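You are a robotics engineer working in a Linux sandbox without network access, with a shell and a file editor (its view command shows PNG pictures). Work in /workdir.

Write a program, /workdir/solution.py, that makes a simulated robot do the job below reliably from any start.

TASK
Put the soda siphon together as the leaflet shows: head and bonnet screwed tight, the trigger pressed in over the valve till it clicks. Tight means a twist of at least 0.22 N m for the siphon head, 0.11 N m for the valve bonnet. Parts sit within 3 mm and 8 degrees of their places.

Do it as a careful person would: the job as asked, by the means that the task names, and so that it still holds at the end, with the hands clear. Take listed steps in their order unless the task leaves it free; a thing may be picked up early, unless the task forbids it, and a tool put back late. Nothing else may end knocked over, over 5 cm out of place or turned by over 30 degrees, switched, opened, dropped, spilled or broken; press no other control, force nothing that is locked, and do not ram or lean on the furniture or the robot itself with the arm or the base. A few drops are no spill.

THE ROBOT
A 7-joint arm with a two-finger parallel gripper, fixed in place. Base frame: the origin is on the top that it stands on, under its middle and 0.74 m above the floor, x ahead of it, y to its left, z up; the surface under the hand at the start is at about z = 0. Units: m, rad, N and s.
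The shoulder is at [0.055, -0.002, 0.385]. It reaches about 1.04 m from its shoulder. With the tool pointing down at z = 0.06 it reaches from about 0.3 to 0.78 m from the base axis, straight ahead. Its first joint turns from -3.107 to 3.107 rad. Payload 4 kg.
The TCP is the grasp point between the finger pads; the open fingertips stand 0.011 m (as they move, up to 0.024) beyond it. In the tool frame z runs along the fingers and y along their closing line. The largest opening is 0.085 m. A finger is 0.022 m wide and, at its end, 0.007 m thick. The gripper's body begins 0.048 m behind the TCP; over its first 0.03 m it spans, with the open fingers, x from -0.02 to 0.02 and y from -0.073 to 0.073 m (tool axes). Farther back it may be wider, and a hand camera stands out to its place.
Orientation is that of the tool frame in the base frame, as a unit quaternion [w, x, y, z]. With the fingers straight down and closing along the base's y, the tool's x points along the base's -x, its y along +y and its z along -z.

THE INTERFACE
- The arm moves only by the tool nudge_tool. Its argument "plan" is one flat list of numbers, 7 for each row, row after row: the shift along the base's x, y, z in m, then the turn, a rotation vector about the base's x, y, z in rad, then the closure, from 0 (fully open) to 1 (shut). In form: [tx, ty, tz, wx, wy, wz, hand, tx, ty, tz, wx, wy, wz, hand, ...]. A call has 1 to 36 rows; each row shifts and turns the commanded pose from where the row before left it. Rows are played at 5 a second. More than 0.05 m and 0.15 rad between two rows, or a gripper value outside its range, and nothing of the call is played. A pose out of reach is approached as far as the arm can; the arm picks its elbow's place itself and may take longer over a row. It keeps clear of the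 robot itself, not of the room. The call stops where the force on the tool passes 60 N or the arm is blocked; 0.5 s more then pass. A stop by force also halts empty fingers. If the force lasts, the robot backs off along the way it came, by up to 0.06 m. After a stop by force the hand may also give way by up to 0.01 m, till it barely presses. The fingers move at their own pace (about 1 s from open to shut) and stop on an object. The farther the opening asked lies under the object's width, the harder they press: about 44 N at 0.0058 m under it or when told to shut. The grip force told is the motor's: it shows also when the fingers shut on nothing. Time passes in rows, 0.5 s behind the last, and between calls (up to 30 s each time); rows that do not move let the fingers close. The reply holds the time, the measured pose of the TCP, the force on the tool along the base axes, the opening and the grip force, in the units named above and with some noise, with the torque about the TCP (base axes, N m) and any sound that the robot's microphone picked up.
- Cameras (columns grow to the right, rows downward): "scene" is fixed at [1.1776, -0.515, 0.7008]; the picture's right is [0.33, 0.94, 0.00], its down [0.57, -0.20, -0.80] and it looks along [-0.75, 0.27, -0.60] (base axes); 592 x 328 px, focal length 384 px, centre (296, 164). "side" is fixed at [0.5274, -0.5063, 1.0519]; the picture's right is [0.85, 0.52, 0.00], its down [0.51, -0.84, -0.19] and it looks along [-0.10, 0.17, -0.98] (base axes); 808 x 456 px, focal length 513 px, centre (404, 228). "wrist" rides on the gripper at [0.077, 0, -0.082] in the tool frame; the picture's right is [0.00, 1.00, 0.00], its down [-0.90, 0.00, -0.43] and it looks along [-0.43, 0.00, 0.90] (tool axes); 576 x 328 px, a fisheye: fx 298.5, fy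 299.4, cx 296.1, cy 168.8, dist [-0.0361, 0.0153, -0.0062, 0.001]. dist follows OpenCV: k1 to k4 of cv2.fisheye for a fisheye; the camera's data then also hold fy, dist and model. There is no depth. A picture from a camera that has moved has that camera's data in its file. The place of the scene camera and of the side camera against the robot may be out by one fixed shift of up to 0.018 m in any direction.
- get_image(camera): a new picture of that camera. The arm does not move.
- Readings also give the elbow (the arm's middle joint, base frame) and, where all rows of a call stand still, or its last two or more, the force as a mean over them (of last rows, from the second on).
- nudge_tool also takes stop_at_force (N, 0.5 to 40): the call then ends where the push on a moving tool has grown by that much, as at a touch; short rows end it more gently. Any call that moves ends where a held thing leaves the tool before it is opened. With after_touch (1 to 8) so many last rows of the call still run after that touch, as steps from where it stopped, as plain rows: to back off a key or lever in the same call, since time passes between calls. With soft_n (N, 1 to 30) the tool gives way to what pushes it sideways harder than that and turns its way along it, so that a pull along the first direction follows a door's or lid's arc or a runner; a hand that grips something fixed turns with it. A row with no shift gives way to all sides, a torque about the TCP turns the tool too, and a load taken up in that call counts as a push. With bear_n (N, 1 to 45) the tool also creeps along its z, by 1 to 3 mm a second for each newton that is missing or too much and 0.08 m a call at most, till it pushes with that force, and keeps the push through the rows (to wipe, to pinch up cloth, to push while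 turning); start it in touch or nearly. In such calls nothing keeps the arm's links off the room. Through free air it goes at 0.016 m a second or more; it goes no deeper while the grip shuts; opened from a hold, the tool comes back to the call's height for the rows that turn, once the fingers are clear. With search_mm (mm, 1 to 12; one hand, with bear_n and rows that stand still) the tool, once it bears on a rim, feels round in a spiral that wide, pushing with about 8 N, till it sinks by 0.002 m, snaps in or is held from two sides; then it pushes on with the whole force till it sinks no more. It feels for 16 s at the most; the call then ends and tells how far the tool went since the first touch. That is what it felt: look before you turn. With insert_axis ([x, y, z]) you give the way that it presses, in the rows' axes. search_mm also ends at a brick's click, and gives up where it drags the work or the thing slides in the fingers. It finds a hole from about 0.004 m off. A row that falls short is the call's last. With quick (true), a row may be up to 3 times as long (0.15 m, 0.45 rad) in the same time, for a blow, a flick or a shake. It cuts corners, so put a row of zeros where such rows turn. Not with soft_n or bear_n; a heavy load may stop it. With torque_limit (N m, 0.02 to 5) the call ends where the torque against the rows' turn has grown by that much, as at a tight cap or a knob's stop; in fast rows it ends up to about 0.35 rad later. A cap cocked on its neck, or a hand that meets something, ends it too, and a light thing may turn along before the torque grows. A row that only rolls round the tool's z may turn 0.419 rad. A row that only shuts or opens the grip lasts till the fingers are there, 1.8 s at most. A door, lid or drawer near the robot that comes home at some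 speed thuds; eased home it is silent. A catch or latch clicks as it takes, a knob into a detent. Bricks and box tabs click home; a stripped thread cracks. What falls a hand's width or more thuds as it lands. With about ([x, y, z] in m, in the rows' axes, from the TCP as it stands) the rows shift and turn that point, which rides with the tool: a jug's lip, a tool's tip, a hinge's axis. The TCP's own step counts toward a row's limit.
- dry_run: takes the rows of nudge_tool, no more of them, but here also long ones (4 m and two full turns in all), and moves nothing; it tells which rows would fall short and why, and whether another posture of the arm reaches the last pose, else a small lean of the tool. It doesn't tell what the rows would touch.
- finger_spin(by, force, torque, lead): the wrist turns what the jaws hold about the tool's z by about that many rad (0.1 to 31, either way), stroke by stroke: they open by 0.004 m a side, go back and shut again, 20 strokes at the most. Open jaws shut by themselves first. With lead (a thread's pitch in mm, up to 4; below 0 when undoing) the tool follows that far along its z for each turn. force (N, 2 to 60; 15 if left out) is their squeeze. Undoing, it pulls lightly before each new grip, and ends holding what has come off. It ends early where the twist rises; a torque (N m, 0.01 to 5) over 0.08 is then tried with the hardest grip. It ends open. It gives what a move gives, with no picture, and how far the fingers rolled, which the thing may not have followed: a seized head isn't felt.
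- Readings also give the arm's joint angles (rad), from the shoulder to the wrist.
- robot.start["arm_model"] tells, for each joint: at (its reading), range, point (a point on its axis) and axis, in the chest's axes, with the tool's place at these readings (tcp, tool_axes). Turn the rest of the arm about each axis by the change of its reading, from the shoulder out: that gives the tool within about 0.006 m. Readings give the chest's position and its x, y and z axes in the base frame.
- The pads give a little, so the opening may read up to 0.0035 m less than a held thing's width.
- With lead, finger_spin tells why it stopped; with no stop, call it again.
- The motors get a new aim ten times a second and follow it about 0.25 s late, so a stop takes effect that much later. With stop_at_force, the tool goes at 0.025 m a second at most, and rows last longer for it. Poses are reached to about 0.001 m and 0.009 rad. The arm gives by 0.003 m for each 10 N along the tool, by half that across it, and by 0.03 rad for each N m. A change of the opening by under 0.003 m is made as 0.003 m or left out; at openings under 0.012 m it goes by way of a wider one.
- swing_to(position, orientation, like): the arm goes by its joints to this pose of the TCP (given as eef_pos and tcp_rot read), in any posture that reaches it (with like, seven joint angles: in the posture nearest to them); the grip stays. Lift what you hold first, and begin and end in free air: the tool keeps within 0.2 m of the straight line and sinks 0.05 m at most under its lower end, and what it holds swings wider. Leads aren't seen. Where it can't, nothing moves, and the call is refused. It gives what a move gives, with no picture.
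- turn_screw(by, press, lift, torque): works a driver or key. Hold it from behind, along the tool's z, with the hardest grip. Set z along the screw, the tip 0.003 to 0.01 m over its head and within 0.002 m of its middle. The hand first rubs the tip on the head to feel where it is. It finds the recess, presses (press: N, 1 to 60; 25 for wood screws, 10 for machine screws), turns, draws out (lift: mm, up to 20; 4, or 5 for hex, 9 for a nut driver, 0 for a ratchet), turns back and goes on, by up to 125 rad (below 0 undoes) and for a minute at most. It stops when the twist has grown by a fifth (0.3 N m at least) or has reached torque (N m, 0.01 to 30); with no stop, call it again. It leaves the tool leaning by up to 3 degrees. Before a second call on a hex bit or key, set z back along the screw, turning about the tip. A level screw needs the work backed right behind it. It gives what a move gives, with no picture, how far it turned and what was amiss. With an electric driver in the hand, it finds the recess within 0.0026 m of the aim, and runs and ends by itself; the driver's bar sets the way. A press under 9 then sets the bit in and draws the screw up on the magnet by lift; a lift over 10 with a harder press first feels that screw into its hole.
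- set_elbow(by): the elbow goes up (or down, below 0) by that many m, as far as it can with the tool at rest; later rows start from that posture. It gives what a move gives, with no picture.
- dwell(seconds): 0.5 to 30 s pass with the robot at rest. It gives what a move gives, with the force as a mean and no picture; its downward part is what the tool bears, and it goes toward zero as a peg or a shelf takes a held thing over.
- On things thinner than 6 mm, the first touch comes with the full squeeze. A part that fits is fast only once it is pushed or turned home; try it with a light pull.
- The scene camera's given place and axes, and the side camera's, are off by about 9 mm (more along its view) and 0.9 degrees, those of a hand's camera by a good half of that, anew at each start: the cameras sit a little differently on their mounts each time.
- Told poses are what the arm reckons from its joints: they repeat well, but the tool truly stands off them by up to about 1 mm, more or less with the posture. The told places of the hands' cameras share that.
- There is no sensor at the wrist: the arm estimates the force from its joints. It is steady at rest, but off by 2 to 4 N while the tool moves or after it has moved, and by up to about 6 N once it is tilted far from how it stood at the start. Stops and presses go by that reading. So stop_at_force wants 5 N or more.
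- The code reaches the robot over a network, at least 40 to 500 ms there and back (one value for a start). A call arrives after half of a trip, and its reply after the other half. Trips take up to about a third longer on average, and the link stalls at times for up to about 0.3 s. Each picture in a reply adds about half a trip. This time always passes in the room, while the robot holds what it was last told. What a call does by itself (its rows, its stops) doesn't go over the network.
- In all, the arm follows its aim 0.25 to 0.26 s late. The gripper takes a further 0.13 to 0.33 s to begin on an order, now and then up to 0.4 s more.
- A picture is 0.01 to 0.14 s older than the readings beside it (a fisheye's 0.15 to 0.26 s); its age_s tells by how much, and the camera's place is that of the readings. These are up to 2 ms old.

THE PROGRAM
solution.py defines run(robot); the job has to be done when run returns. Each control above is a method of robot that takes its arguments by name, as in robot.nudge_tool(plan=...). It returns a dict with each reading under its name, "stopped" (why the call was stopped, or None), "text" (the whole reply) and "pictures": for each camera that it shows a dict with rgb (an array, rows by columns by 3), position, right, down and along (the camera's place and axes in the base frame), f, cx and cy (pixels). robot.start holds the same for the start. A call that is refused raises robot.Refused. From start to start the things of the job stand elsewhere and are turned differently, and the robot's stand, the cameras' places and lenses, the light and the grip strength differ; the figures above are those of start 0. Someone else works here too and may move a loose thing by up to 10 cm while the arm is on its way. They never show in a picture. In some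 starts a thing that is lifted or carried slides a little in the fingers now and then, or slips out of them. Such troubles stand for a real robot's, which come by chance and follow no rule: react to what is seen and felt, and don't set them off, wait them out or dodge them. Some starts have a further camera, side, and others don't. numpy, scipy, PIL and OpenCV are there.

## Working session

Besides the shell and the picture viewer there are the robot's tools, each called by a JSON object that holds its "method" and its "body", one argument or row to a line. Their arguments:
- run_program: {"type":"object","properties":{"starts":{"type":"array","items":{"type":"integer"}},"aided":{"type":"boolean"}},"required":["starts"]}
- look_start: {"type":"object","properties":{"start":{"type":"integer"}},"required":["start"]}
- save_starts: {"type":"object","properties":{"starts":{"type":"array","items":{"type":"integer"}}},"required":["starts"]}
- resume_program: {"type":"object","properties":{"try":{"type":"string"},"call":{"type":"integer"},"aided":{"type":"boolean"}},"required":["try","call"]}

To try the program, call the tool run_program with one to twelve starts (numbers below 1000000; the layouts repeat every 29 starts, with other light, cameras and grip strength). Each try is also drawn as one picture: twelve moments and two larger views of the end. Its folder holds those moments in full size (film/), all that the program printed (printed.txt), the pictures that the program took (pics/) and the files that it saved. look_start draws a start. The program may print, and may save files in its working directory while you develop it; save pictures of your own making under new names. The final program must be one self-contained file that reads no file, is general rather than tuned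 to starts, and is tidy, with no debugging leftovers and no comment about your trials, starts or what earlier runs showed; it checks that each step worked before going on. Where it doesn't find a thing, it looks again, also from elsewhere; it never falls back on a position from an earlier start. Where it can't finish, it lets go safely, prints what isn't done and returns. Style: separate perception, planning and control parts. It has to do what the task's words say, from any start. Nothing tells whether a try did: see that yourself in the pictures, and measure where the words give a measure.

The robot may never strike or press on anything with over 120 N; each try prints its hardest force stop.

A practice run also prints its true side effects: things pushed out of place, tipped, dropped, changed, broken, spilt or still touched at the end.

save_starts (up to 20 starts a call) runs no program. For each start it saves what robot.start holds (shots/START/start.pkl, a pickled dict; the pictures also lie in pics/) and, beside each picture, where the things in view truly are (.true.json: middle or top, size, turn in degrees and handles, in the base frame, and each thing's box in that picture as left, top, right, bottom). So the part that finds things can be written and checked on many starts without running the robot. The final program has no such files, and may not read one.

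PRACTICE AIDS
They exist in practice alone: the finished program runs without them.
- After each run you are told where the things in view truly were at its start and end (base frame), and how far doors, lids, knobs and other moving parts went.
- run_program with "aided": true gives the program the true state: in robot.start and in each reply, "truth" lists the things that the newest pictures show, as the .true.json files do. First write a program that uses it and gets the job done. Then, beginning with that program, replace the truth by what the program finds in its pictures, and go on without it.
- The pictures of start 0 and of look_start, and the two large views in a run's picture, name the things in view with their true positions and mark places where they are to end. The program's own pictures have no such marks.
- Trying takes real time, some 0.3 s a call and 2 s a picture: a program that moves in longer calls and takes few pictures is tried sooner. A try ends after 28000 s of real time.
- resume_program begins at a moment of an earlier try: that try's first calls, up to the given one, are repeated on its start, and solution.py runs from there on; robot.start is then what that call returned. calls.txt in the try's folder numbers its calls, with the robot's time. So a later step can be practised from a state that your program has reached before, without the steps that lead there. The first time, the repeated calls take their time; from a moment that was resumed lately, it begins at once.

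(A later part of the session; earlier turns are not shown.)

```bash
cd /workdir && cat src/d1_planning.py src/b_models.py
```

```text
# ----------------------------------------------------------------------------------------------
# Planning
# ----------------------------------------------------------------------------------------------

class Kinematics:
    """The arm's joints: forward from the robot's own model, inverse from a plain 7-joint arm."""

    SHOULDER = np.array([0.06, 0.0, 0.385])
    UPPER_ARM, FOREARM, HAND = 0.4208, 0.3143, 0.3095
    SWIVELS = (0.0, 0.35, -0.35, 0.7, -0.7)
    SPARE = np.array([0.15, 0.15, 0.15, 0.07, 0.15, 0.12, 0.15])

    def __init__(self, start):
        model = start["arm_model"]
        chest = pose(np.transpose(start["chest axes"]), start["chest position"])
        self.zero, self.limits = np.array(model["at"]), np.array(model["range"])
        self.points = apply(chest, model["point"])
        self.axes = unit(np.array(model["axis"]) @ chest[:3, :3].T)
        self.tool = chest @ pose(np.transpose(model["tool_axes"]), model["tcp"])

    def forward(self, q):
        """The tool's pose, and a point on each joint's axis and that axis."""
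        T, points, axes = np.eye(4), np.empty((7, 3)), np.empty((7, 3))
        for i, (point, axis) in enumerate(zip(self.points, self.axes)):
            points[i], axes[i] = apply(T, point), T[:3, :3] @ axis
            joint = turn(axis, q[i] - self.zero[i])
            joint[:3, 3] = point - joint[:3, :3] @ point
            T = T @ joint
        return T @ self.tool, points, axes

    def solve(self, T, q):
        """The joints near q that bring the tool to a pose, or as near to it as they can."""
        low, high = self.limits[:, 0] + self.SPARE / 2, self.limits[:, 1] - self.SPARE / 2
        low[3] = 0.3
        for _ in range(25):
            now, points, axes = self.forward(q)
            error = np.r_[T[:3, 3] - now[:3, 3], 0.3 * rotvec_between(now, T)]
            if np.abs(error).max() < 0.5 * MM:
                break
            J = np.vstack([np.cross(axes, now[:3, 3] - points).T, 0.3 * axes.T])
            step = J.T @ np.linalg.solve(J @ J.T + 4e-4 * np.eye(6), error)
            q = np.clip(q + step * min(1, 0.3 / np.abs(step).max()), low, high)
        return q

    def wrist(self, T):
        """Where each of these tool poses needs the wrist, seen from the shoulder."""
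        return T[..., :3, 3] - self.HAND * T[..., :3, 2] - self.SHOULDER

    def in_reach(self, T):
        wrist = self.wrist(T)
        span = np.linalg.norm(wrist, axis=-1)
        return (span > 0.266) & (span < 0.722) & (np.hypot(wrist[..., 0], wrist[..., 1]) > 0.13)

    def postures(self, T):
        """Elbow-up joint angles for a tool pose, by the elbow's swivel and the wrist's flip."""
        if not self.in_reach(T):
            return {}
        wrist = self.wrist(T)
        span = np.linalg.norm(wrist)
        line = wrist / span
        up = unit(Z - line[2] * line)
        along = (self.UPPER_ARM ** 2 - self.FOREARM ** 2 + span ** 2) / (2 * span)
        found = {}
        for swivel in self.SWIVELS:
            elbow = along * line + sqrt(self.UPPER_ARM ** 2 - along ** 2) * apply(turn(line, swivel), up)
            q1, q2 = atan2(elbow[1], elbow[0]), acos(elbow[2] / self.UPPER_ARM)
            upper = turn(Z, q1) @ turn(Y, q2)
            forearm = (wrist - elbow) @ upper[:3, :3]
            q3, q4 = -atan2(forearm[1], forearm[0]), acos(np.clip(forearm[2] / self.FOREARM, -1, 1))
            W = (upper @ turn(Z, -q3) @ turn(Y, q4)).T @ T @ turn(Z, pi)
            q5, q6, q7 = -atan2(W[1, 2], W[0, 2]), acos(np.clip(W[2, 2], -1, 1)), -atan2(W[2, 1], -W[2, 0])
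            for flip, hand in enumerate([(q5, q6, q7), (wrap(q5 + pi), -q6, wrap(q7 + pi))]):
                q = np.array([q1, q2, q3, q4, *hand])
                if abs(q3) < 1.6 and np.all(np.minimum(q - self.limits[:, 0], self.limits[:, 1] - q) > self.SPARE):
                    found[swivel, flip] = q
        return found

    @staticmethod
    def strain(q):
        """How awkward a posture is: elbow swung out, forearm rolled, arm straight or folded, wrist straight."""
        return 0.5 * abs(q[2]) + 0.25 * abs(q[4]) + 2 * max(0, 0.6 - q[3], q[3] - 2.3) + 3 * max(0, 0.35 - abs(q[5]))


def box_gap(points, middles, halves, enough):
    """The least gap, up to enough, between some points and some boxes; negative where a point is inside."""
    x, y, z = points.T
    for (mx, my, mz), (hx, hy, hz) in zip(middles, halves):
        dx, dy, dz = np.abs(x - mx) - hx, np.abs(y - my) - hy, np.abs(z - mz) - hz
        widest = np.maximum(np.maximum(dx, dy), dz)
        least = widest.min()
        if 0 < least < enough:
            near = widest < enough
            least = sqrt((np.maximum([dx[near], dy[near], dz[near]], 0) ** 2).sum(axis=0).min())
        enough = min(enough, least)
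    return enough


class World:
    """What is known to stand where."""

    def __init__(self):
        self.things = {"stand": Thing(STAND, np.eye(4), 8 * MM)}
        self.table, self.wall = Table(), None
        self.unknown_below = 0.3

    def box_clearance(self, T, middles, halves, skip=(), enough=0.06):
        """The least gap between some boxes, given in the frame T, and the things and the wall."""
        back, least = inverse(T), enough
        extent = np.linalg.norm(np.abs(middles) + halves, axis=1).max() + enough
        for name, thing in self.things.items():
            if name in skip or np.linalg.norm(thing.middle - T[:3, 3]) > thing.shape.radius + extent:
                continue
            local = back @ thing.pose
            rough = np.linalg.norm(np.maximum(np.abs(apply(local, thing.shape.middle) - middles) - halves, 0), axis=1)
            near = rough - thing.shape.radius - thing.slack < least
            if near.any():
                points = apply(local, thing.shape.points)
                least = box_gap(points, middles[near], halves[near], least + thing.slack) - thing.slack
        if self.wall is not None:
            normal, offset = self.wall
            least = min(least, offset - (apply(T, middles) @ normal + halves @ np.abs(normal @ T[:3, :3])).max())
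        return least

    def hand_clearance(self, T, narrow, wide=None, skip=()):
        """The least gap round the hand at a tool pose. Only the fingertips may graze the table."""
        middles, halves = hand_boxes(narrow, wide or narrow)
        heights = apply(T, middles)[:, 2] - halves @ np.abs(T[2, :3]) - self.unknown_below
        heights[-len(HAND_BODY):] -= 6 * MM
        return min(heights.min(), self.box_clearance(T, middles, halves, skip))

    def part_clearance(self, part, T):
        """The least gap round a part at a pose."""
        shape = part.shape
        return min(shape.lowest(T), self.box_clearance(T, shape.middle[None], shape.half[None], (part.name,)))

    def arm_clearance(self, joints):
        """The least gap round the forearm, from the points on the joints' axes."""
        elbow, wrist = joints[3], joints[5]
        forearm = pose(axes_along(wrist - elbow), (elbow + wrist) / 2)
        half = np.array([[0.05, 0.05, np.linalg.norm(wrist - elbow) / 2 + 0.05]])
        return min(wrist[2] - 0.07, self.box_clearance(forearm, np.zeros((1, 3)), half, skip=("stand",)))

    def blocks_view(self, eye, target, skip=()):
        return any(thing.hides(target[None], eye)[0] for name, thing in self.things.items() if name not in skip)


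class Planner:
    """Finds postures, ways through free air and places to look from."""

    MARGIN, CRUISE = 15 * MM, 0.12
    JOINT_WEIGHTS = np.array([1, 1, 0.7, 0.7, 0.5, 0.5, 0.25])

    def __init__(self, kinematics, world):
        self.kinematics, self.world = kinematics, world
        self.random = np.random.default_rng(0)

    def effort(self, q, other):
        return float(np.abs(q - other) @ self.JOINT_WEIGHTS)

    def posture(self, poses, near):
        """Cost and joints of the best posture for the first pose from which the others are reached."""
        choices = [self.kinematics.postures(T) for T in poses]
        ranked = []
        for key, q in choices[0].items():
            if all(key in other and np.abs(other[key] - q).max() < 1.0 for other in choices[1:]):
                strain = max(self.kinematics.strain(choice[key]) for choice in choices)
                ranked.append((strain + 0.2 * self.effort(q, near), key))
        for cost, key in sorted(ranked):
            if all(self.world.arm_clearance(self.kinematics.forward(choice[key])[1]) > self.MARGIN
                   for choice in (choices[0], choices[-1])):
                return cost, choices[0][key]
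        return None

    def tool_clearance(self, T, width, grip):
        """The least gap round the hand and what it holds."""
        gap = self.world.hand_clearance(T, width)
        return min(gap, self.world.part_clearance(grip.part, T @ inverse(grip.tool))) if grip else gap

    def clearance(self, q, width, grip):
        T, joints, _ = self.kinematics.forward(q)
        return min(self.tool_clearance(T, width, grip), self.world.arm_clearance(joints))

    def is_free(self, a, b, width, grip, ends):
        """Whether the straight way between two postures keeps its margin; less will do near the ends."""
        reach = np.abs(b - a) @ [0.8, 0.8, 0.5, 0.6, 0.35, 0.35, 0.12] + 1e-9
        t = 0.0
        while t <= 1:
            q = a + t * (b - a)
            gap = self.clearance(q, width, grip)
            if gap < min([self.MARGIN] + [room - 2 * MM + 0.03 * self.effort(q, end) for end, room in ends]):
                return False
            t += max(gap, 10 * MM) / reach
        return True

    def raised(self, q, height, aside=(0, 0)):
        """The posture that has the tool at a height, if it is lower."""
        T = self.kinematics.forward(q)[0]
        return self.kinematics.solve(shift(*aside, height - T[2, 3]) @ T, q) if height > T[2, 3] + 0.01 else q

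    def halfway(self, a, b):
        """A posture between two others that has the tool on the straight line."""
        A, B, T = (self.kinematics.forward(q)[0] for q in (a, b, (a + b) / 2))
        return self.kinematics.solve(pose(T[:3, :3], (A + B)[:3, 3] / 2), (a + b) / 2)

    def exposure(self, way):
        """How far a way carries a part high up or near the table's edge, whence it could fall to the floor."""
        total = 0
        for a, b in zip(way, way[1:]):
            places = [self.kinematics.forward(a + t * (b - a))[0][:3, 3] for t in (0.15, 0.5, 0.85)]
            odds = [np.exp(-max(0, self.world.table.depth(place)) / (0.4 * abs(place[2]) + 0.02)) for place in places]
            total += (np.mean(odds) + 0.05) * (self.effort(a, b) + 0.1)
        return total

    def ways(self, start, goal, carrying, detour):
        """Lists of postures from start to goal, the better ones first."""
        heights = [] if detour else np.arange(self.CRUISE, 0.6, 0.05)
        ups, downs = ([self.raised(q, height) for height in heights] for q in (start, goal))
        if carrying:
            ups, downs = ({id(q): q for q in postures}.values() for postures in (ups, downs))
            yield from sorted(([start, up, *via, down, goal] for up, down in itertools.product(ups, downs)
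                               for via in ([], [self.halfway(up, down)])), key=self.exposure)
        else:
            yield from ([start, up, down, goal] for up, down in zip(ups, downs))
        for spread in (0.04, 0.07, 0.1, 0.13):
            yield from sorted((self.roundabout(start, goal, spread) for _ in range(50)), key=self.exposure)

    def roundabout(self, start, goal, spread):
        """A way that leaves the direct one at random, by about this much."""
        up, down = (self.raised(q, self.random.uniform(self.CRUISE, 0.45), self.random.normal(0, spread, 2))
                    for q in (start, goal))
        via = (up + down) / 2 + self.random.normal(0, 3 * spread, 7) - [0, 2 * spread, 0, 0, 0, 0, 0]
        return [start, up, np.clip(via, *(self.kinematics.limits + [0.2, -0.2]).T), down, goal]

    def path(self, start, goal, width, grip, detour):
        """Free steps from start to goal, or None. Each is a tool pose and a posture, or no posture to go straight."""
        ends = [(q, self.clearance(q, width, grip)) for q in (start, goal)]

        @cache
        def steps(a, b, upright):
            a, b, forward = np.array(a), np.array(b), self.kinematics.forward
            if self.is_free(a, b, width, grip, ends):
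                return [(forward(q)[0], q) for q in self.swings(a, b)]
            if upright and self.is_line_free(forward(a)[0], forward(b)[0], width, grip):
                return [(forward(b)[0], None)]
            return None

        for way in self.ways(start, goal, grip is not None, detour):
            legs = [(tuple(way[i]), tuple(way[i + 1]), i in (0, len(way) - 2)) for i in range(len(way) - 1)]
            if all(steps(*leg) is not None for leg in legs):
                return [step for leg in legs for step in steps(*leg)]
        return None

    def is_line_free(self, A, B, width, grip):
        """Whether the hand may go straight from one pose to another."""
        poses = [shift(t * (B - A)[:3, 3]) @ turned(A, t * rotvec_between(A, B)) for t in np.linspace(0, 1, 30)]
        gaps = [self.tool_clearance(T, width, grip) for T in poses]
        return self.kinematics.in_reach(np.array(poses)).all() and min(gaps) > min(self.MARGIN, gaps[0], gaps[-1]) - 2 * MM

    def swings(self, a, b):
        """The way from one posture to another, cut into steps whose tool paths are nearly straight."""
        if np.abs(b - a).max() < 0.005:
            return []
        line = np.array([self.kinematics.forward(a + t * (b - a))[0][:3, 3] for t in np.linspace(0, 1, 7)])
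        straight = (segment_distance(line, line[0], line[-1]).max() < 0.05
                    and line[:, 2].min() > min(line[0, 2], line[-1, 2]) - 0.02)
        if straight and np.abs(b - a)[:6].max() < 1.2 and abs(b[6] - a[6]) < 2.6:
            return [b]
        return self.swings(a, (a + b) / 2) + self.swings((a + b) / 2, b)

    def viewpoints(self, target, gap, slants, near, width, others=(), skip=()):
        """Tool poses and postures, best first, from which the hand camera sees a point above the fingers.

        Directions unlike the others (unit vectors from the point to earlier viewpoints) are preferred.
        """
        ranked = []
        for slant, azimuth, roll in itertools.product(slants, circle(12), circle(8)):
            toward_eye = sin(slant) * heading(azimuth) + cos(slant) * Z
            eye = target + gap * toward_eye
            camera = pose(axes_along(-toward_eye, heading(azimuth + pi / 2)), eye) @ turn(Z, roll) @ turn(X, -0.14)
            T = camera @ inverse(HAND_CAMERA)
            if T[2, 2] < -0.55 and self.kinematics.in_reach(T):
                alike = max([toward_eye @ other for other in others], default=0)
                cost = 1 + T[2, 2] + 12 * max(0, alike - 0.72) + 0.5 * abs(slant - slants[0])
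                postures = self.kinematics.postures(T).values()
                moves = [self.kinematics.strain(q) + 0.3 * self.effort(q, near) for q in postures]
                if moves:
                    ranked.append((cost + min(moves), len(ranked), T, eye))
        for _, _, T, eye in sorted(ranked):
            if self.world.hand_clearance(T, width) > 2 * self.MARGIN and not self.world.blocks_view(eye, target, skip):
                found = self.posture([T], near)
                if found:
                    yield T, found[1]


# ----------------------------------------------------------------------------------------------
# Models of the hand, the parts and the fixtures
# ----------------------------------------------------------------------------------------------

FULL_OPENING = 85 * MM
PAD_WIDTH, PAD_LENGTH = 22 * MM, 37.5 * MM


def fingertip(width):
    """How far the fingertips stand beyond the TCP at this opening."""
    return sqrt(0.0571 ** 2 - (width / 2 - 0.0049) ** 2) - 0.0324


def finger_blocks(narrow, wide):
    """Limits (mm, tool frame) of what the finger on the +y side and its links sweep between two openings."""
    inner, outer = narrow / 2 / MM, wide / 2 / MM
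    far, near = fingertip(narrow) / MM, fingertip(wide) / MM
    knuckle = np.interp(outer, [0, 12, 42.5], [63.5, 67, 71]), np.interp(inner, [0, 42.5], [-55, -79])
    link = np.linspace((outer + 31, far - 46), knuckle, 4)[1:]
    return [(-11, 11, inner, outer + 7, near - 38, far),
            (-8, 8, inner + 7, outer + 12.5, near - 38, far - 7),
            (-14, 14, inner, outer + 20, near - 50, far - 34),
            (-20, 20, min(inner, 8), outer + 31, -78, far - 46),
            *((-9, 9, 25, y, -96, z + 3) for y, z in link)]


def finger_shape(width):
    """The two fingers as the hand camera sees them."""
    limits = finger_blocks(width, width)
    return Shape([block(x0, x1, side * y0, side * y1, z0, z1, "black")
                  for x0, x1, y0, y1, z0, z1 in limits for side in (1, -1)])


HAND_BODY = [(-30, 30, -43, 43, -105, -48), (-40, 40, -40, 40, -155, -90), (-56, 0, -17, 17, -124, -82),
             (35, 102, -30, 30, -125, -72), (0, 83, -48, 48, -168, -120), (-46, 46, -46, 46, -310, -150)]


@lru_cache(maxsize=64)
def hand_boxes(narrow, wide):
    """Middles and half sizes of boxes, in the tool frame, that hold the whole hand."""
    finger = finger_blocks(narrow, wide)
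    mirrored = [(x0, x1, -y1, -y0, z0, z1) for x0, x1, y0, y1, z0, z1 in finger]
    limits = np.reshape(finger + mirrored + HAND_BODY, (-1, 3, 2)) * MM
    return limits.mean(axis=2), np.diff(limits, axis=2)[..., 0] / 2


TUBE = Shape([drum(0, 101, 5, "white"), lathe([(101, 5), (106, 7.4), (115, 7.4)], "white"),
              drum(115, 118, 13.5, "white"), drum(118, 131.5, 6.35, "white")])
SEAL = Shape([drum(0, 4.6, 13.5, "red")], [round_mouth(4.6, 6.7), round_mouth(0, 6.7, -1)])
HEAD = Shape([lathe([(0, 21), (20.2, 21), (30.9, 15.7)], "steel"), drum(30.9, 47.6, 15.7, "steel"),
              drum(47.6, 58, 10, "steel"), rod([10, 0, 37.3], [44.8, 0, 37.3], 3.4, "steel"),
              rod([44.8, 0, 37.3], [58.8, 0, 20.1], 3.4, "steel"), block(-39.2, -12, -7, 7, 31, 35, "steel"),
              block(-39.2, -24.4, -7.4, 7.4, 35, 48, "steel")],
             [round_mouth(0, 16.1, -1), round_mouth(58, 6.9), square_mouth(48, 5, -31.8)], shine=0.3)
HEAD_CORE = Shape(HEAD.solids[:3], HEAD.mouths[:2])
STEM = Shape([drum(0, 6.6, 6.2, "black"), drum(6.6, 45.5, 3.2, "brass")], spacing=2 * MM)
SPRING = Shape([drum(0, 23.4, 5.8, "steel")], spacing=2 * MM)
BONNET = Shape([drum(0, 21.8, 16.1, "brass")], [round_mouth(21.8, 3.7), round_mouth(0, 10, -1)], spacing=1.5 * MM)
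TRIGGER = Shape([block(-3.8, 3.8, -3.6, 3.6, 0, 46.1, "black"), block(-8.8, 38.4, -6.5, 6.5, 46.1, 54.4, "black"),
                 slab([(-8.9, 54.7), (-4.8, 48.1), (-43.1, 24.7), (-47.2, 31.3)], 6.5, "black")], spacing=2 * MM)

BOTTLE = Shape([lathe([(8, 42.3), (100.3, 42.3), (119.3, 36.7), (129.8, 27), (136.4, 15.5)], "blue"),
                drum(136.4, 155, 15, "steel")], [round_mouth(155, 8)], spacing=5 * MM)
HOLDER = Shape([block(-58.5, 58.5, -58.5, 58.5, 0, 14, "brown")], [square_mouth(14, 46.2)], spacing=4 * MM)
TUBE_BOARD = Shape([block(-89.7, 89.7, -44.6, 44.6, 0, 12, "wood"), drum(12, 72, 13.8, "wood", x=-60),
                    drum(12, 24, 9.2, "wood"), drum(24, 31, 5.4, "wood"), drum(12, 19.5, 12, "wood", x=60)],
                   [round_mouth(72, 8, x=-60), round_mouth(19.5, 7, x=60)], spacing=4 * MM)
PIN_BOARD = Shape([block(-84.6, 84.6, -44.6, 44.6, 0, 12, "wood"), drum(12, 23, 2.8, "wood", x=-55),
                   block(15.6, 34.4, -9.4, 9.4, 12, 34, "wood")], [square_mouth(34, 5, 25)], spacing=4 * MM)
LEAFLET = Shape([Solid([[(x, -94, 0), (x, 49.5, 268), (x, 92, 0)] for x in (-210.7, 210.7)], "paper")],
                spacing=12 * MM)
STAND = Shape([block(-140, 90, -90, 260, 0, 100, "black"), drum(100, 420, 60, "white", x=60)], spacing=15 * MM)
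HAND_CAMERA = pose(axes_along([-0.43, 0, 0.903], Y), [0.078, 0, -0.0817])


@dataclass(eq=False)
class Hold:
    """A stretch of a part that the fingers may pinch. It runs along the z axis of its frame; sizes in m."""
    width: float            # across the grip
    low: float              # the fingers keep above this
    high: float
    squeeze: float          # the opening asked to hold it
    opening: float          # the opening at which the fingers come
    sides: int = 24         # from how many sides the hand may come
    frame: np.ndarray = field(default_factory=lambda: np.eye(4))
    cost: float = 0
    overhung: bool = False  # whether some of the part juts out over it

    @property
    def loose(self):
        """The opening at which the fingers let go and leave."""
        return 1.15 * self.width + 3 * MM


@dataclass(eq=False)
class Part:
    """A loose part. The heights are those of its origin on the siphon's axis, in m."""
    name: str
    shape: Shape
    entry: float            # where it would first touch if it came down askew
    highest: float          # from where it can be pressed or screwed home
    release: float          # where the fingers let it go
    seat: float             # where it ends
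    rests: list             # its own directions that may point up when it lies on a top
    holds: list
    is_round: bool = True
    reversible: bool = False


def mm(*lengths):
    return [length * MM for length in lengths]


HEAD_BODY = Hold(*mm(31.4, 34, 47.6, 0, 42), sides=2, cost=0.3)
PARTS = {part.name: part for part in [
    Part("tube", TUBE, *mm(155, 43, 40, 40), [(0, 1, 0.076)], [Hold(*mm(12.7, 119.5, 131.5, 6, 36))]),
    Part("seal", SEAL, *mm(172, 175, 164, 158), [Z, Y], [Hold(*mm(27, -1, 4.6, 24, 45))], reversible=True),
    Part("head", HEAD, *mm(158, 152.5, 149, 143),
         [(-0.24, 0.957, -0.165), (-0.24, -0.957, -0.165), (0.13, 0.975, -0.185), (0.13, -0.975, -0.185), Z, -Z,
          (0.865, 0, 0.5)], [Hold(*mm(42, 1, 20, 33, 56), overhung=True), HEAD_BODY], is_round=False),
    Part("stem", STEM, *mm(201, 180, 177, 177), [Z, (0, 1, -0.075)], [Hold(*mm(6.6, 27.5, 45.5, 0, 24))]),
    Part("spring", SPRING, *mm(223, 187, 191, 184), [Z, Y], [Hold(*mm(12.5, 12, 23.4, 10, 30))], reversible=True),
    Part("bonnet", BONNET, *mm(223, 199, 195, 192), [Z, -Z, Y], [Hold(*mm(32, 4, 21.8, 24, 50))]),
    Part("trigger", TRIGGER, *mm(191, 188.5, 179, 179), [Y, -Y, -Z, (0.5, 0, -0.865), (0.535, 0, 0.845)],
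         [Hold(*mm(8, 13.2, 44, 0, 16), sides=2, frame=turn(Z, pi / 2)),
          Hold(*mm(8.3, 12, 38, 0, 20), sides=2, frame=shift(0, 0, 50.2 * MM) @ turn(Y, pi / 2) @ turn(Z, pi / 2),
               cost=1.0)], is_round=False)]}
TRIGGER_SOCKET = -32.1 * MM * X

FIXTURES = {"bottle": BOTTLE, "holder": HOLDER, "leaflet": LEAFLET, "tube board": TUBE_BOARD, "pin board": PIN_BOARD}
BOARDS = ("pin board", "tube board")
BOARD_TOP = 12 * MM
BOARD_SEATS = {"tube": shift(-60 * MM, 0, BOARD_TOP), "seal": shift(0, 0, 24 * MM)}
```

```bash
cd /workdir && cat src/e1_arm.py src/d2_handling.py
```

```text
# ----------------------------------------------------------------------------------------------
# Control
# ----------------------------------------------------------------------------------------------

class Setback(Exception):
    """A step went wrong in a way that another try may mend."""


class Dropped(Setback):
    """The held part left the fingers."""


class Lost(Setback):
    """A part wasn't found anywhere on the table."""


class Refusal(Setback):
    """The robot wouldn't make a move."""


class Arm:
    """The robot's moves, in absolute poses."""

    MOST_ROWS = 34
    STILL = np.zeros(6)

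    def __init__(self, robot):
        self.robot, self.reading = robot, robot.start
        self.aim, self.opening = self.pose, self.width
        self.grip, self.last_drop, self.clicks = None, self.pose[:3, 3], 0

    @property
    def pose(self):
        w, x, y, z = self.reading["tcp_rot"]
        return pose(Rotation.from_quat([x, y, z, w]).as_matrix(), self.reading["eef_pos"])

    @property
    def joints(self):
        return np.array(self.reading["joint angles"])

    @property
    def width(self):
        return min(self.reading["width"], FULL_OPENING)

    @property
    def stopped(self):
        return self.reading["stopped"] or ""

    @property
    def held(self):
        """The pose of the part in the hand."""
        return self.pose @ inverse(self.grip.tool)

    def grips(self, hold, tolerance):
        """Whether the fingers press on something about as wide as a hold."""
        return -tolerance < self.width - hold.width < 0.6 * tolerance and self.reading["grip_force"] > 1

    def _call(self, control, aim, **arguments):
        """Makes a move. Where the tool didn't get to its aim, the aim is where it is."""
        try:
            self.reading = control(**arguments)
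        except self.robot.Refused as refusal:
            raise Refusal(f"the robot refused a move ({refusal})") from None
        self.clicks += any(sound in str(self.reading.get("heard")) for sound in ("snap", "click"))
        self.aim = self.pose if separation(self.pose, aim) > 2 * MM or self.stopped else aim
        if self.grip and ("left the tool" in self.stopped or not self.grips(self.grip.hold, 5 * MM)):
            self.last_drop, self.grip = apply(self.held, self.grip.part.shape.middle), None
            raise Dropped("it slipped out of the fingers")

    def play(self, steps, aim=None, **options):
        """Plays rows of shifts and turns at the present opening."""
        closure = float(np.clip(1 - self.opening / FULL_OPENING, 0, 1))
        plan = [float(number) for step in steps for number in (*step, closure)]
        self._call(self.robot.nudge_tool, self.aim if aim is None else aim, plan=plan, **options)

    def move(self, T, step=15 * MM, turn_step=0.1, **options):
        """Goes straight to a pose, by rows of about these lengths."""
        way = np.r_[T[:3, 3] - self.aim[:3, 3], rotvec_between(self.aim, T)]
        rows = max(np.linalg.norm(way[:3]) / step, np.linalg.norm(way[3:]) / turn_step)
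        rows = int(np.clip(np.ceil(rows), 1, self.MOST_ROWS))
        self.play([way / rows] * rows + [self.STILL] * (not options), T, **options)

    def feel_to(self, T, step=2 * MM, force=6):
        """Goes toward a pose until it touches something. Tells how far short it ended."""
        way = unit(T[:3, 3] - self.aim[:3, 3])
        self.move(T, step, 0.03, stop_at_force=force)
        return (T[:3, 3] - self.pose[:3, 3]) @ way

    def rise(self, height):
        self.move(shift(0, 0, height) @ self.aim, step=10 * MM)

    def roll(self, angle, step, **options):
        """Turns the downward tool on the spot, clockwise for an angle over 0. Tells how far it turned."""
        rows, wrist, yaw = int(np.ceil(abs(angle) / step)), self.joints[6], yaw_of(self.pose)
        for batch in np.array_split(range(rows), 1 + rows // self.MOST_ROWS):
            row = np.r_[0, 0, 0, self.aim[:3, 2] * angle / rows]
            self.play([row] * len(batch), turned(self.aim, row[3:] * len(batch)), **options)
            if self.stopped:
                break
        roughly = wrist - self.joints[6]
        return roughly + wrap(yaw - yaw_of(self.pose) - roughly)

    def bear_down(self, force, seconds, **options):
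        self.play([self.STILL] * int(5 * seconds), bear_n=force, insert_axis=[0, 0, -1], **options)

    def press_to_click(self, clicks_before):
        """Bears down harder and harder until something has clicked. Tells whether it has."""
        for force in (12, 25, 38, 45):
            if self.clicks == clicks_before:
                self.bear_down(force, 3)
        return self.clicks > clicks_before

    def spin(self, **arguments):
        self._call(self.robot.finger_spin, self.aim, **arguments)
        self.aim, self.opening = self.pose, self.width

    def swing(self, T, like):
        """Goes to a pose by the joints. Tells whether the robot found a way. Where it is stopped, it goes back."""
        def go(goal, joints):
            x, y, z, w = Rotation.from_matrix(goal[:3, :3]).as_quat()
            self._call(self.robot.swing_to, goal, position=goal[:3, 3].tolist(), orientation=[w, x, y, z],
                       like=joints.tolist())

        start = self.pose, self.joints
        try:
            go(T, like)
        except Refusal:
            return False
        if self.stopped or separation(self.pose, T) > 4 * MM:
            go(*start)
            raise Setback("the arm met something on its way")
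        return True

    def set_opening(self, opening):
        if abs(opening - self.opening) > 0.5 * MM:
            self.opening = opening
            self.play([self.STILL])

    def take(self, tool, hold, approach):
        """Feels its way to a tool pose over the last stretch, and closes the fingers on a hold there."""
        try:
            self.move(tool @ shift(0, 0, -approach))
            if self.feel_to(tool, step=4 * MM) > 2.5 * MM:
                raise Setback("the fingers met something on their way to it")
            self.set_opening(hold.squeeze)
            if not self.grips(hold, 3.5 * MM):
                raise Setback(f"the fingers closed to {self.width / MM:.1f} mm on it")
        except Setback:
            self.withdraw(hold.opening)
            raise

    def withdraw(self, opening, way=-BACK_OFF * Z):
        """Lets go and leaves by a shift in the tool's frame."""
        self.grip = None
        self.set_opening(opening)
        self.move(self.aim @ shift(way), step=10 * MM)

    def withdraw_warily(self, opening, way):
        """The same, but where a finger snags, the hand goes back and opens wider."""
        self.grip, start = None, self.aim
        for wider in mm(0, 8):
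            self.set_opening(opening + wider)
            if self.feel_to(start @ shift(way), step=5 * MM, force=7) < 10 * MM:
                return
            self.move(start, step=5 * MM)
        self.withdraw(FULL_OPENING, way)

    @contextmanager
    def withdrawing(self, opening):
        """However the work within ends, the hand then lets go and backs off."""
        try:
            yield
        finally:
            self.withdraw(opening)

    def picture(self, camera):
        return self.robot.get_image(camera=camera)["pictures"][camera]


class Mover:
    """Takes the arm through free air along planned ways."""

    def __init__(self, arm, planner):
        self.arm, self.planner = arm, planner

    def rise_clear(self):
        """Takes the hand straight up, to above everything on the table."""
        self.arm.rise(max(0, 0.38 - self.arm.pose[2, 3]))

    def travel(self, T, posture=None):
        """Takes the tool to a pose. Where a swing is refused, it goes that stretch straight, or finds another way."""
        arm, planner = self.arm, self.planner
        if posture is None:
            found = planner.posture([T], arm.joints)
            if not found:
                raise Setback("a pose is out of reach")
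            posture = found[1]
        goal, detour = planner.kinematics.solve(T, posture), False
        for _ in range(5):
            steps = planner.path(arm.joints, goal, arm.width, arm.grip, detour)
            if steps is None:
                break
            for step, q in [*steps[:-1], (T, steps[-1][1] if steps else goal)]:
                if q is None or not arm.swing(step, q):
                    detour = not self.go_straight(step)
                    if detour or q is not None:
                        break
            if separation(arm.pose, T) < 5 * MM:
                return
        raise Setback("no free way was found")

    def go_straight(self, T):
        """Takes the tool straight to a pose if that way is free. Tells whether it got there."""
        arm = self.arm
        if self.planner.is_line_free(arm.pose, T, arm.width, arm.grip):
            arm.move(T, step=20 * MM)
        return separation(arm.pose, T) < 5 * MM


BACK_OFF, LAY_RISE = 50 * MM, 30 * MM


@dataclass(eq=False)
class Grip:
    """A way to hold a part: the tool's pose in the part's frame."""
    part: Part
    hold: Hold
    tool: np.ndarray
    cost: float = 0
    style: tuple = ()       # the same for grips that differ only by a turn of a round hold about its axis

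    @cached_property
    def is_free(self):
        """Whether the hand can come and close without touching the rest of the part."""
        points = apply(inverse(self.tool), self.part.shape.points)
        boxes = hand_boxes(self.hold.width + 2 * MM, self.hold.opening)
        return box_gap(np.vstack([points, points + 10 * MM * Z]), *boxes, 1 * MM) > 0.3 * MM

    @cached_property
    def risk(self):
        """A cost for fingers that come close under an overhang."""
        if not self.hold.overhung:
            return 0
        points = apply(inverse(self.tool), self.part.shape.points)
        return 200 * (4 * MM - box_gap(points, *hand_boxes(self.hold.width + 10 * MM, self.hold.opening), 4 * MM))

    @property
    def way_out(self):
        """The shift, in the tool's frame, by which the hand leaves: back, but not up against an overhang."""
        axis = (inverse(self.tool) @ self.hold.frame)[:3, 2]
        return -BACK_OFF * unit(Z - axis[2] * axis * (self.hold.overhung and abs(axis[2]) < 0.6))


def pinch(hold, lean, back, up):
    """The tool's pose in a hold's frame, and how long a stretch lies between the pads.

    The hand leans from the hold's axis toward its x axis. A corner of the pads lies at the
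    hold's low end; back and up draw the hand away from there, across and along the axis.
    """
    acute = min(lean, pi - lean)
    forward, across = np.array([-sin(acute), -cos(acute)]), np.array([cos(acute), -sin(acute)])
    corner = np.array([back - np.interp(acute, np.radians([0, 20, 45, 70, 90]), mm(-11, -7, 0, 3, 6)), hold.low + up])
    tip = corner - PAD_WIDTH / 2 * across
    line = np.c_[np.zeros(50), np.linspace(hold.low, hold.high, 50)] - tip
    between = (np.abs(line @ across) < PAD_WIDTH / 2) & (line @ forward <= 0) & (line @ forward > -PAD_LENGTH)
    u, v = tip - fingertip(hold.width) * forward
    if lean > pi / 2:
        v = hold.low + hold.high - v
    return shift(u, 0, v) @ turn(Y, pi + lean), between.mean() * (hold.high - hold.low)


def lowest_point(tools, width):
    """The height of the hand's lowest point, for each of some tool poses."""
    middles, halves = hand_boxes(width, width)
    return (tools[..., 2, 3, None] + tools[..., 2, :3] @ middles.T - np.abs(tools[..., 2, :3]) @ halves.T).min(axis=-1)


def centred(tool, hold):
    """A tool pose in a part's frame, once the closing fingers have drawn the hold's axis between them."""
    local = inverse(tool) @ hold.frame @ shift(0, 0, (hold.low + hold.high) / 2)
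    squared = turned(local, rotvec_onto(local[:3, 2], local[:3, 2] * [1, 0, 1]))
    squared[1, 3] = 0
    return tool @ local @ inverse(squared)


@cache
def grips_of(part):
    """A part's grips, their tool poses and their costs, which grow as the pads hold less of it."""
    grips, leans = [], np.radians([0, 15, 30, 45, 60, 66, 72, 80, 90, 100, 108, 120, 135, 150, 165, 180])
    for hold, lean, back, up in itertools.product(part.holds, leans, mm(-8, -4, 0, 2, 4, 6, 8), mm(0, 2, 5, 11)):
        tool, stretch = pinch(hold, lean, back, up)
        share = stretch / min(hold.high - hold.low, 18 * MM)
        least_back, most_back = -hold.width / 3 * (abs(cos(lean)) < 0.8), 8 * MM * (abs(cos(lean)) < 0.9)
        if share > 0.35 and least_back <= back <= most_back:
            cost = hold.cost + 2 * max(0, 1 - share) + 40 * back + 20 * up
            grips += [Grip(part, hold, hold.frame @ turn(Z, side) @ tool @ turn(Z, flip), cost,
                           (lean, back, up, flip, hold, side if hold.sides == 2 else 0))
                      for flip in (0, pi) for side in circle(hold.sides)]
    return grips, np.array([grip.tool for grip in grips]), np.array([grip.cost for grip in grips])


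@cache
def sideways_grips(part):
    """For each lean of the hand, the best grip on a part that lies with its y axis up."""
    grips = {}
    for grip in sorted(grips_of(part)[0], key=lambda grip: grip.cost):
        pick, key = part.shape.resting(Y) @ grip.tool, (grip.style[0], grip.style[3])
        if key not in grips and pick[2, 2] < -0.9 and lowest_point(pick, grip.hold.width) > 0.5 * MM and grip.is_free:
            grips[key] = grip
    return list(grips.values())


@dataclass
class Transfer:
    """A planned pick and place: the part's poses, and the arm's postures on the way to each."""
    grip: Grip
    source: np.ndarray
    target: np.ndarray
    lift: float
    pick_posture: np.ndarray
    place_posture: np.ndarray
    cost: float


class Handler:
    """Plans how a part gets from where it lies to where it is wanted."""

    def __init__(self, planner):
        self.planner, self.world, self.kinematics = planner, planner.world, planner.kinematics

    def rough_costs(self, tools, rise):
        """What it costs at least to have the hand at each of these poses; infinite where it can't be."""
        possible = lowest_point(tools, 0) > -3 * MM
        for way in (tools, tools @ shift(0, 0, -BACK_OFF), shift(0, 0, rise) @ tools):
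            possible &= self.kinematics.in_reach(way)
        stretch = np.abs(np.linalg.norm(self.kinematics.wrist(tools), axis=-1) - 0.52)
        return np.where(possible, 0.9 * (1 + tools[..., 2, 2]) + 2 * np.maximum(stretch - 0.12, 0), np.inf)

    def dock(self, grip, T, ways, near, placing):
        """Further cost and posture for the hand at a pose that it comes to from one way and leaves by another.

        As they let go, the fingers may brush what stands beside the part.
        """
        hold, skip = grip.hold, (grip.part.name,)
        opening, least = (hold.loose, -2 * MM) if placing else (hold.opening, 0.2 * MM)
        gap = self.world.hand_clearance(T, hold.width, opening, skip)
        if gap < least:
            return None
        middles, halves = (boxes[-len(HAND_BODY):] for boxes in hand_boxes(hold.width, opening))
        room = self.world.box_clearance(T, middles, halves, skip)
        if room < 5 * MM:
            return None
        for way, share in itertools.product(ways, (0.4, 1)):
            between = pose(T[:3, :3], T[:3, 3] + share * (way - T)[:3, 3])
            if self.world.hand_clearance(between, hold.width, opening, skip) < least + (share - 0.4) * 2 * MM:
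                return None
        found = self.planner.posture([*ways, T], near)
        return found and (found[0] + 60 * max(0, 20 * MM - room) + 180 * max(0, 1.5 * MM - gap), found[1])

    def lift_for(self, part, source):
        """How far a part goes straight up: out of any socket, and clear of its neighbours."""
        return next((lift for lift in mm(30, 50, 80, 110, 140)
                     if self.world.part_clearance(part, shift(0, 0, lift) @ source) > 12 * MM), 50 * MM)

    def place(self, grip, targets, costs, rise, near, among=4):
        """Cost, target and posture for about the best of some targets that a grip can put its part at."""
        tools, found = targets @ grip.tool, []
        costs = costs + self.rough_costs(tools, rise) + 0.3 * np.maximum(0, -tools[:, 2, 0])
        for i in np.argsort(costs)[:np.isfinite(costs).sum()]:
            ways = [shift(0, 0, rise) @ tools[i], tools[i] @ shift(grip.way_out)]
            docked = self.dock(grip, tools[i], ways, near, placing=True)
            found += [(costs[i] + docked[0], targets[i], docked[1])] if docked else []
            if len(found) == among:
                break
        return min(found, key=lambda choice: choice[0], default=None)

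    def sideways_cost(self, part, target, near):
        """What it costs to bring a part to a target, if it is picked up lying with its y axis up."""
        return min((self.place(grip, target[None], grip.cost, 20 * MM, near) or [8])[0] for grip in sideways_grips(part))

    def transfer(self, part, source, targets, costs, rise, near, tries=12):
        """About the cheapest way from a pose to one of some targets, or None. It comes down by the rise."""
        grips, tools, grip_costs = grips_of(part)
        targets, lift = np.array(targets), self.lift_for(part, source)
        sources = np.array([source] + [source @ shift(2 * part.shape.middle) @ turn(X, pi)] * part.reversible)
        picking = grip_costs + self.rough_costs(sources[:, None] @ tools, lift)
        rough = np.full(picking.shape, np.inf)
        for i in np.flatnonzero(np.isfinite(picking).any(axis=0)):
            if i == 0 or not part.is_round or np.isinf(rough[:, i - 1]).all() or grips[i - 1].style != grips[i].style:
                placing = (costs + self.rough_costs(targets @ tools[i], rise)).min()
            rough[:, i] = picking[:, i] + placing
        rough += self.planner.random.uniform(0, 0.02, rough.shape)
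        best, unplaceable = None, set()
        for k, i in zip(*np.unravel_index(np.argsort(rough, axis=None)[:np.isfinite(rough).sum()], rough.shape)):
            grip, tool = grips[i], sources[k] @ tools[i]
            kind = grip.style if part.is_round else grip
            if best and (tries <= 0 or rough[k, i] > best.cost):
                break
            if kind in unplaceable or not grip.is_free:
                continue
            ways = [tool @ shift(0, 0, -BACK_OFF), shift(0, 0, lift) @ tool]
            picked = self.dock(grip, tool, ways, near, placing=False)
            if not picked or (best and rough[k, i] + picked[0] > best.cost):
                tries -= 0.1 * bool(best)
                continue
            placed = self.place(grip, targets, costs, rise, picked[1])
            if not placed:
                unplaceable.add(kind)
                continue
            tries -= 1
            cost = picking[k, i] + picked[0] + placed[0] + grip.risk
            if best is None or cost < best.cost:
                best = Transfer(grip, sources[k], placed[1], lift, picked[1], placed[2], cost)
        return best

    @staticmethod
    def lays(part, spots):
        """The poses in which a part may rest on some spots; a row for each, with its turns if the part is round."""
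        rolls = np.array([turn(Z, angle) for angle in circle(24 if part.is_round else 1)])
        return np.array([shift(spot) @ turn(Z, yaw) @ part.shape.resting(up) @ rolls for spot in spots
                         for up in part.rests for yaw in circle(1 if part.is_round and abs(up[2]) == 1 else 8)])

    def laying(self, grip, spots, near):
        """A way to lay down a part that is already held, or None."""
        placed = self.place(grip, self.lays(grip.part, spots).reshape(-1, 4, 4), 0, LAY_RISE, near)
        return placed and Transfer(grip, None, placed[1], 0, None, placed[2], placed[0])

    def stopover(self, part, source, spots, targets, rise, near):
        """A way to lay a part down on a free spot: the first step of the cheapest chain to one of the targets."""
        grips, tools, grip_costs = grips_of(part)
        lays = self.lays(part, spots)
        handling = np.array([self.rough_costs(lay @ tools, LAY_RISE) for lay in lays[:, 0]]) + grip_costs + 1
        members = {}
        for i in np.flatnonzero(np.isfinite(handling).any(axis=0)):
            if grips[i].is_free and grips[i].cost < 1.5:
                members.setdefault(grips[i].style if part.is_round else grips[i], []).append(i)
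        handling = np.array([handling[:, group].min(axis=1) for group in members.values()]).T
        placings = {}
        for grip in (grips[group[0]] for group in members.values()):
            if grip.style not in placings:
                placings[grip.style] = (self.place(grip, np.array(targets), 0, rise, near, 1) or [np.inf])[0]
        onward = np.array([placings[grips[group[0]].style] for group in members.values()])
        for _ in range(3):
            remaining = (handling + onward).min(axis=1)
            onward = np.minimum(onward, (handling + remaining[:, None]).min(axis=0))
        return self.transfer(part, source, lays.reshape(-1, 4, 4), np.repeat(remaining, lays.shape[1]), LAY_RISE, near)
```

```bash
cd /workdir && ls; ls -d *032* runs/*032* 2>/dev/null | head -20; cat tmp/v.py tmp/v2.py tmp/c.py dev/logs.py; cat tmp/rl2.txt
```

```text
bak
build.sh
dev
pics
runs
shots
solution.py
src
start0
tmp
runs/032_start17
runs/032_start20
runs/032_start21
runs/032_start22
runs/032_start23
runs/032_start24
runs/032_start25
runs/032_start26
runs/032_start27
runs/032_start28
runs/032_start7
runs/032_start8
import sys; sys.path[:0]=['dev','tmp']
from logs import *
# usage: v.py RUN name:index ...   (overlay of the world's thing, or raw:index)
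L=rlog(sys.argv[1]); ims=[]
for a in sys.argv[2:]:
    n,i=a.split(':'); e=L[int(i)] if i[0]!='c' else min(L,key=lambda e:abs(e['call']-int(i[1:])))
    if n=='raw': ims.append(raw(e)); continue
    w=world_of(e); t=w.things.get(n) or Thing(ALL[n],e['tool']@inverse(e['grip'][1]))
    ims.append(label(overlay(e['view'],[t],size=328,half=max(.025,1.2*t.shape.radius)),'%d c%d %s'%(e['i'],e['call'],e['tag'])))
H=328; rows=[[]]
for im in ims:
    if sum(x.shape[1] for x in rows[-1])+im.shape[1]>1750: rows.append([])
    rows[-1].append(im)
W=max(sum(x.shape[1] for x in r) for r in rows)
cv2.imwrite('tmp/m1.png',np.vstack([np.hstack(r+[np.zeros((H,W-sum(x.shape[1] for x in r),3),np.uint8)]) for r in rows]))
import sys; sys.path[:0]=['dev','tmp']
from logs import *
L=rlog(sys.argv[1]); a,b=int(sys.argv[2]),int(sys.argv[3]); ims=[]
for e in L:
    if a<=e['call']<=b:
        im=raw(e); v=e['view']
        for n,(T,s) in e['things'].items():
            if n in ALL:
                m=v.silhouette(ALL[n].solids,T) if (apply(T,ALL[n].middle)-v.eye)@v.pose[:3,2]>0 else None
                if m is not None: im[(m>0)&(cv2.erode(m,np.ones((3,3)))==0)]=(255,0,255)
        ims.append(cv2.resize(im,(576,328)))
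ims=ims[:12]; ims+=[0*ims[0]]*(-len(ims)%3)
cv2.imwrite('tmp/m1.png',np.vstack([np.hstack(ims[i:i+3]) for i in range(0,len(ims),3)]))
import sys; sys.path[:0]=['dev','tmp']
from logs import *
C,S=pickle.load(open(glob.glob(f'runs/{sys.argv[1]}*/calls.pkl')[0],'rb'))
np.set_printoptions(precision=1,suppress=True)
for c in C:
    if int(sys.argv[2])<=c['call']<=int(sys.argv[3]):
        r=c['r']; w,x,y,z=r['tcp_rot']; T=pose(Rotation.from_quat([x,y,z,w]).as_matrix(),r['eef_pos'])
        k={a:b for a,b in c['k'].items() if a not in('plan','position','orientation','like','insert_axis')}
        if len(sys.argv)>4 and sys.argv[4]=='o' and not k: continue
        print(c['call'],c['n'][:5],len(c['k'].get('plan',[]))//7,list(k.values()),T[:3,3]*1000,'yaw %.0f tilt %.0f q7 %.2f w%.1f g%.0f'%(np.degrees(yaw_of(T)),180-np.degrees(tilt_of(T)),r['joint angles'][6],r['width']*1e3,r['grip_force']),r['contact_force'],r['wrist_torque'][2],(r['stopped'] or '')[:30])
import sys,glob,pickle,json,time,os,copy; sys.path[:0]=['/workdir/tmp','/workdir/dev']
from data import *
ALL={**{n:p.shape for n,p in PARTS.items()},**FIXTURES,'stand':STAND}
def rlog(run):
    L=pickle.load(open(glob.glob(f'/workdir/runs/{run}*/log.pkl')[0],'rb'))
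    m=L[-1]['mount']
    for i,e in enumerate(L):
        e['i']=i; e['view']=View(e['pic'],m if e['cam']=='wrist' else None,Thing(finger_shape(e['width']),e['tool']) if e['cam']=='wrist' else None)
    return L
def world_of(e):
    w=World(); w.unknown_below=0; w.things={n:Thing(ALL[n],T,s) for n,(T,s) in e['things'].items()}; return w
def label(im,t):
    cv2.putText(im,t,(3,14),0,0.45,(0,0,0),3); cv2.putText(im,t,(3,14),0,0.45,(255,255,255),1); return im
def raw(e): return label(e['pic']['rgb'][...,::-1].copy(),'%d c%d %s'%(e['i'],e['call'],e['tag']))
032_start17
032_start20
032_start21
032_start22
032_start23
032_start24
032_start25
032_start26
032_start27
032_start28
032_start7
032_start8
```

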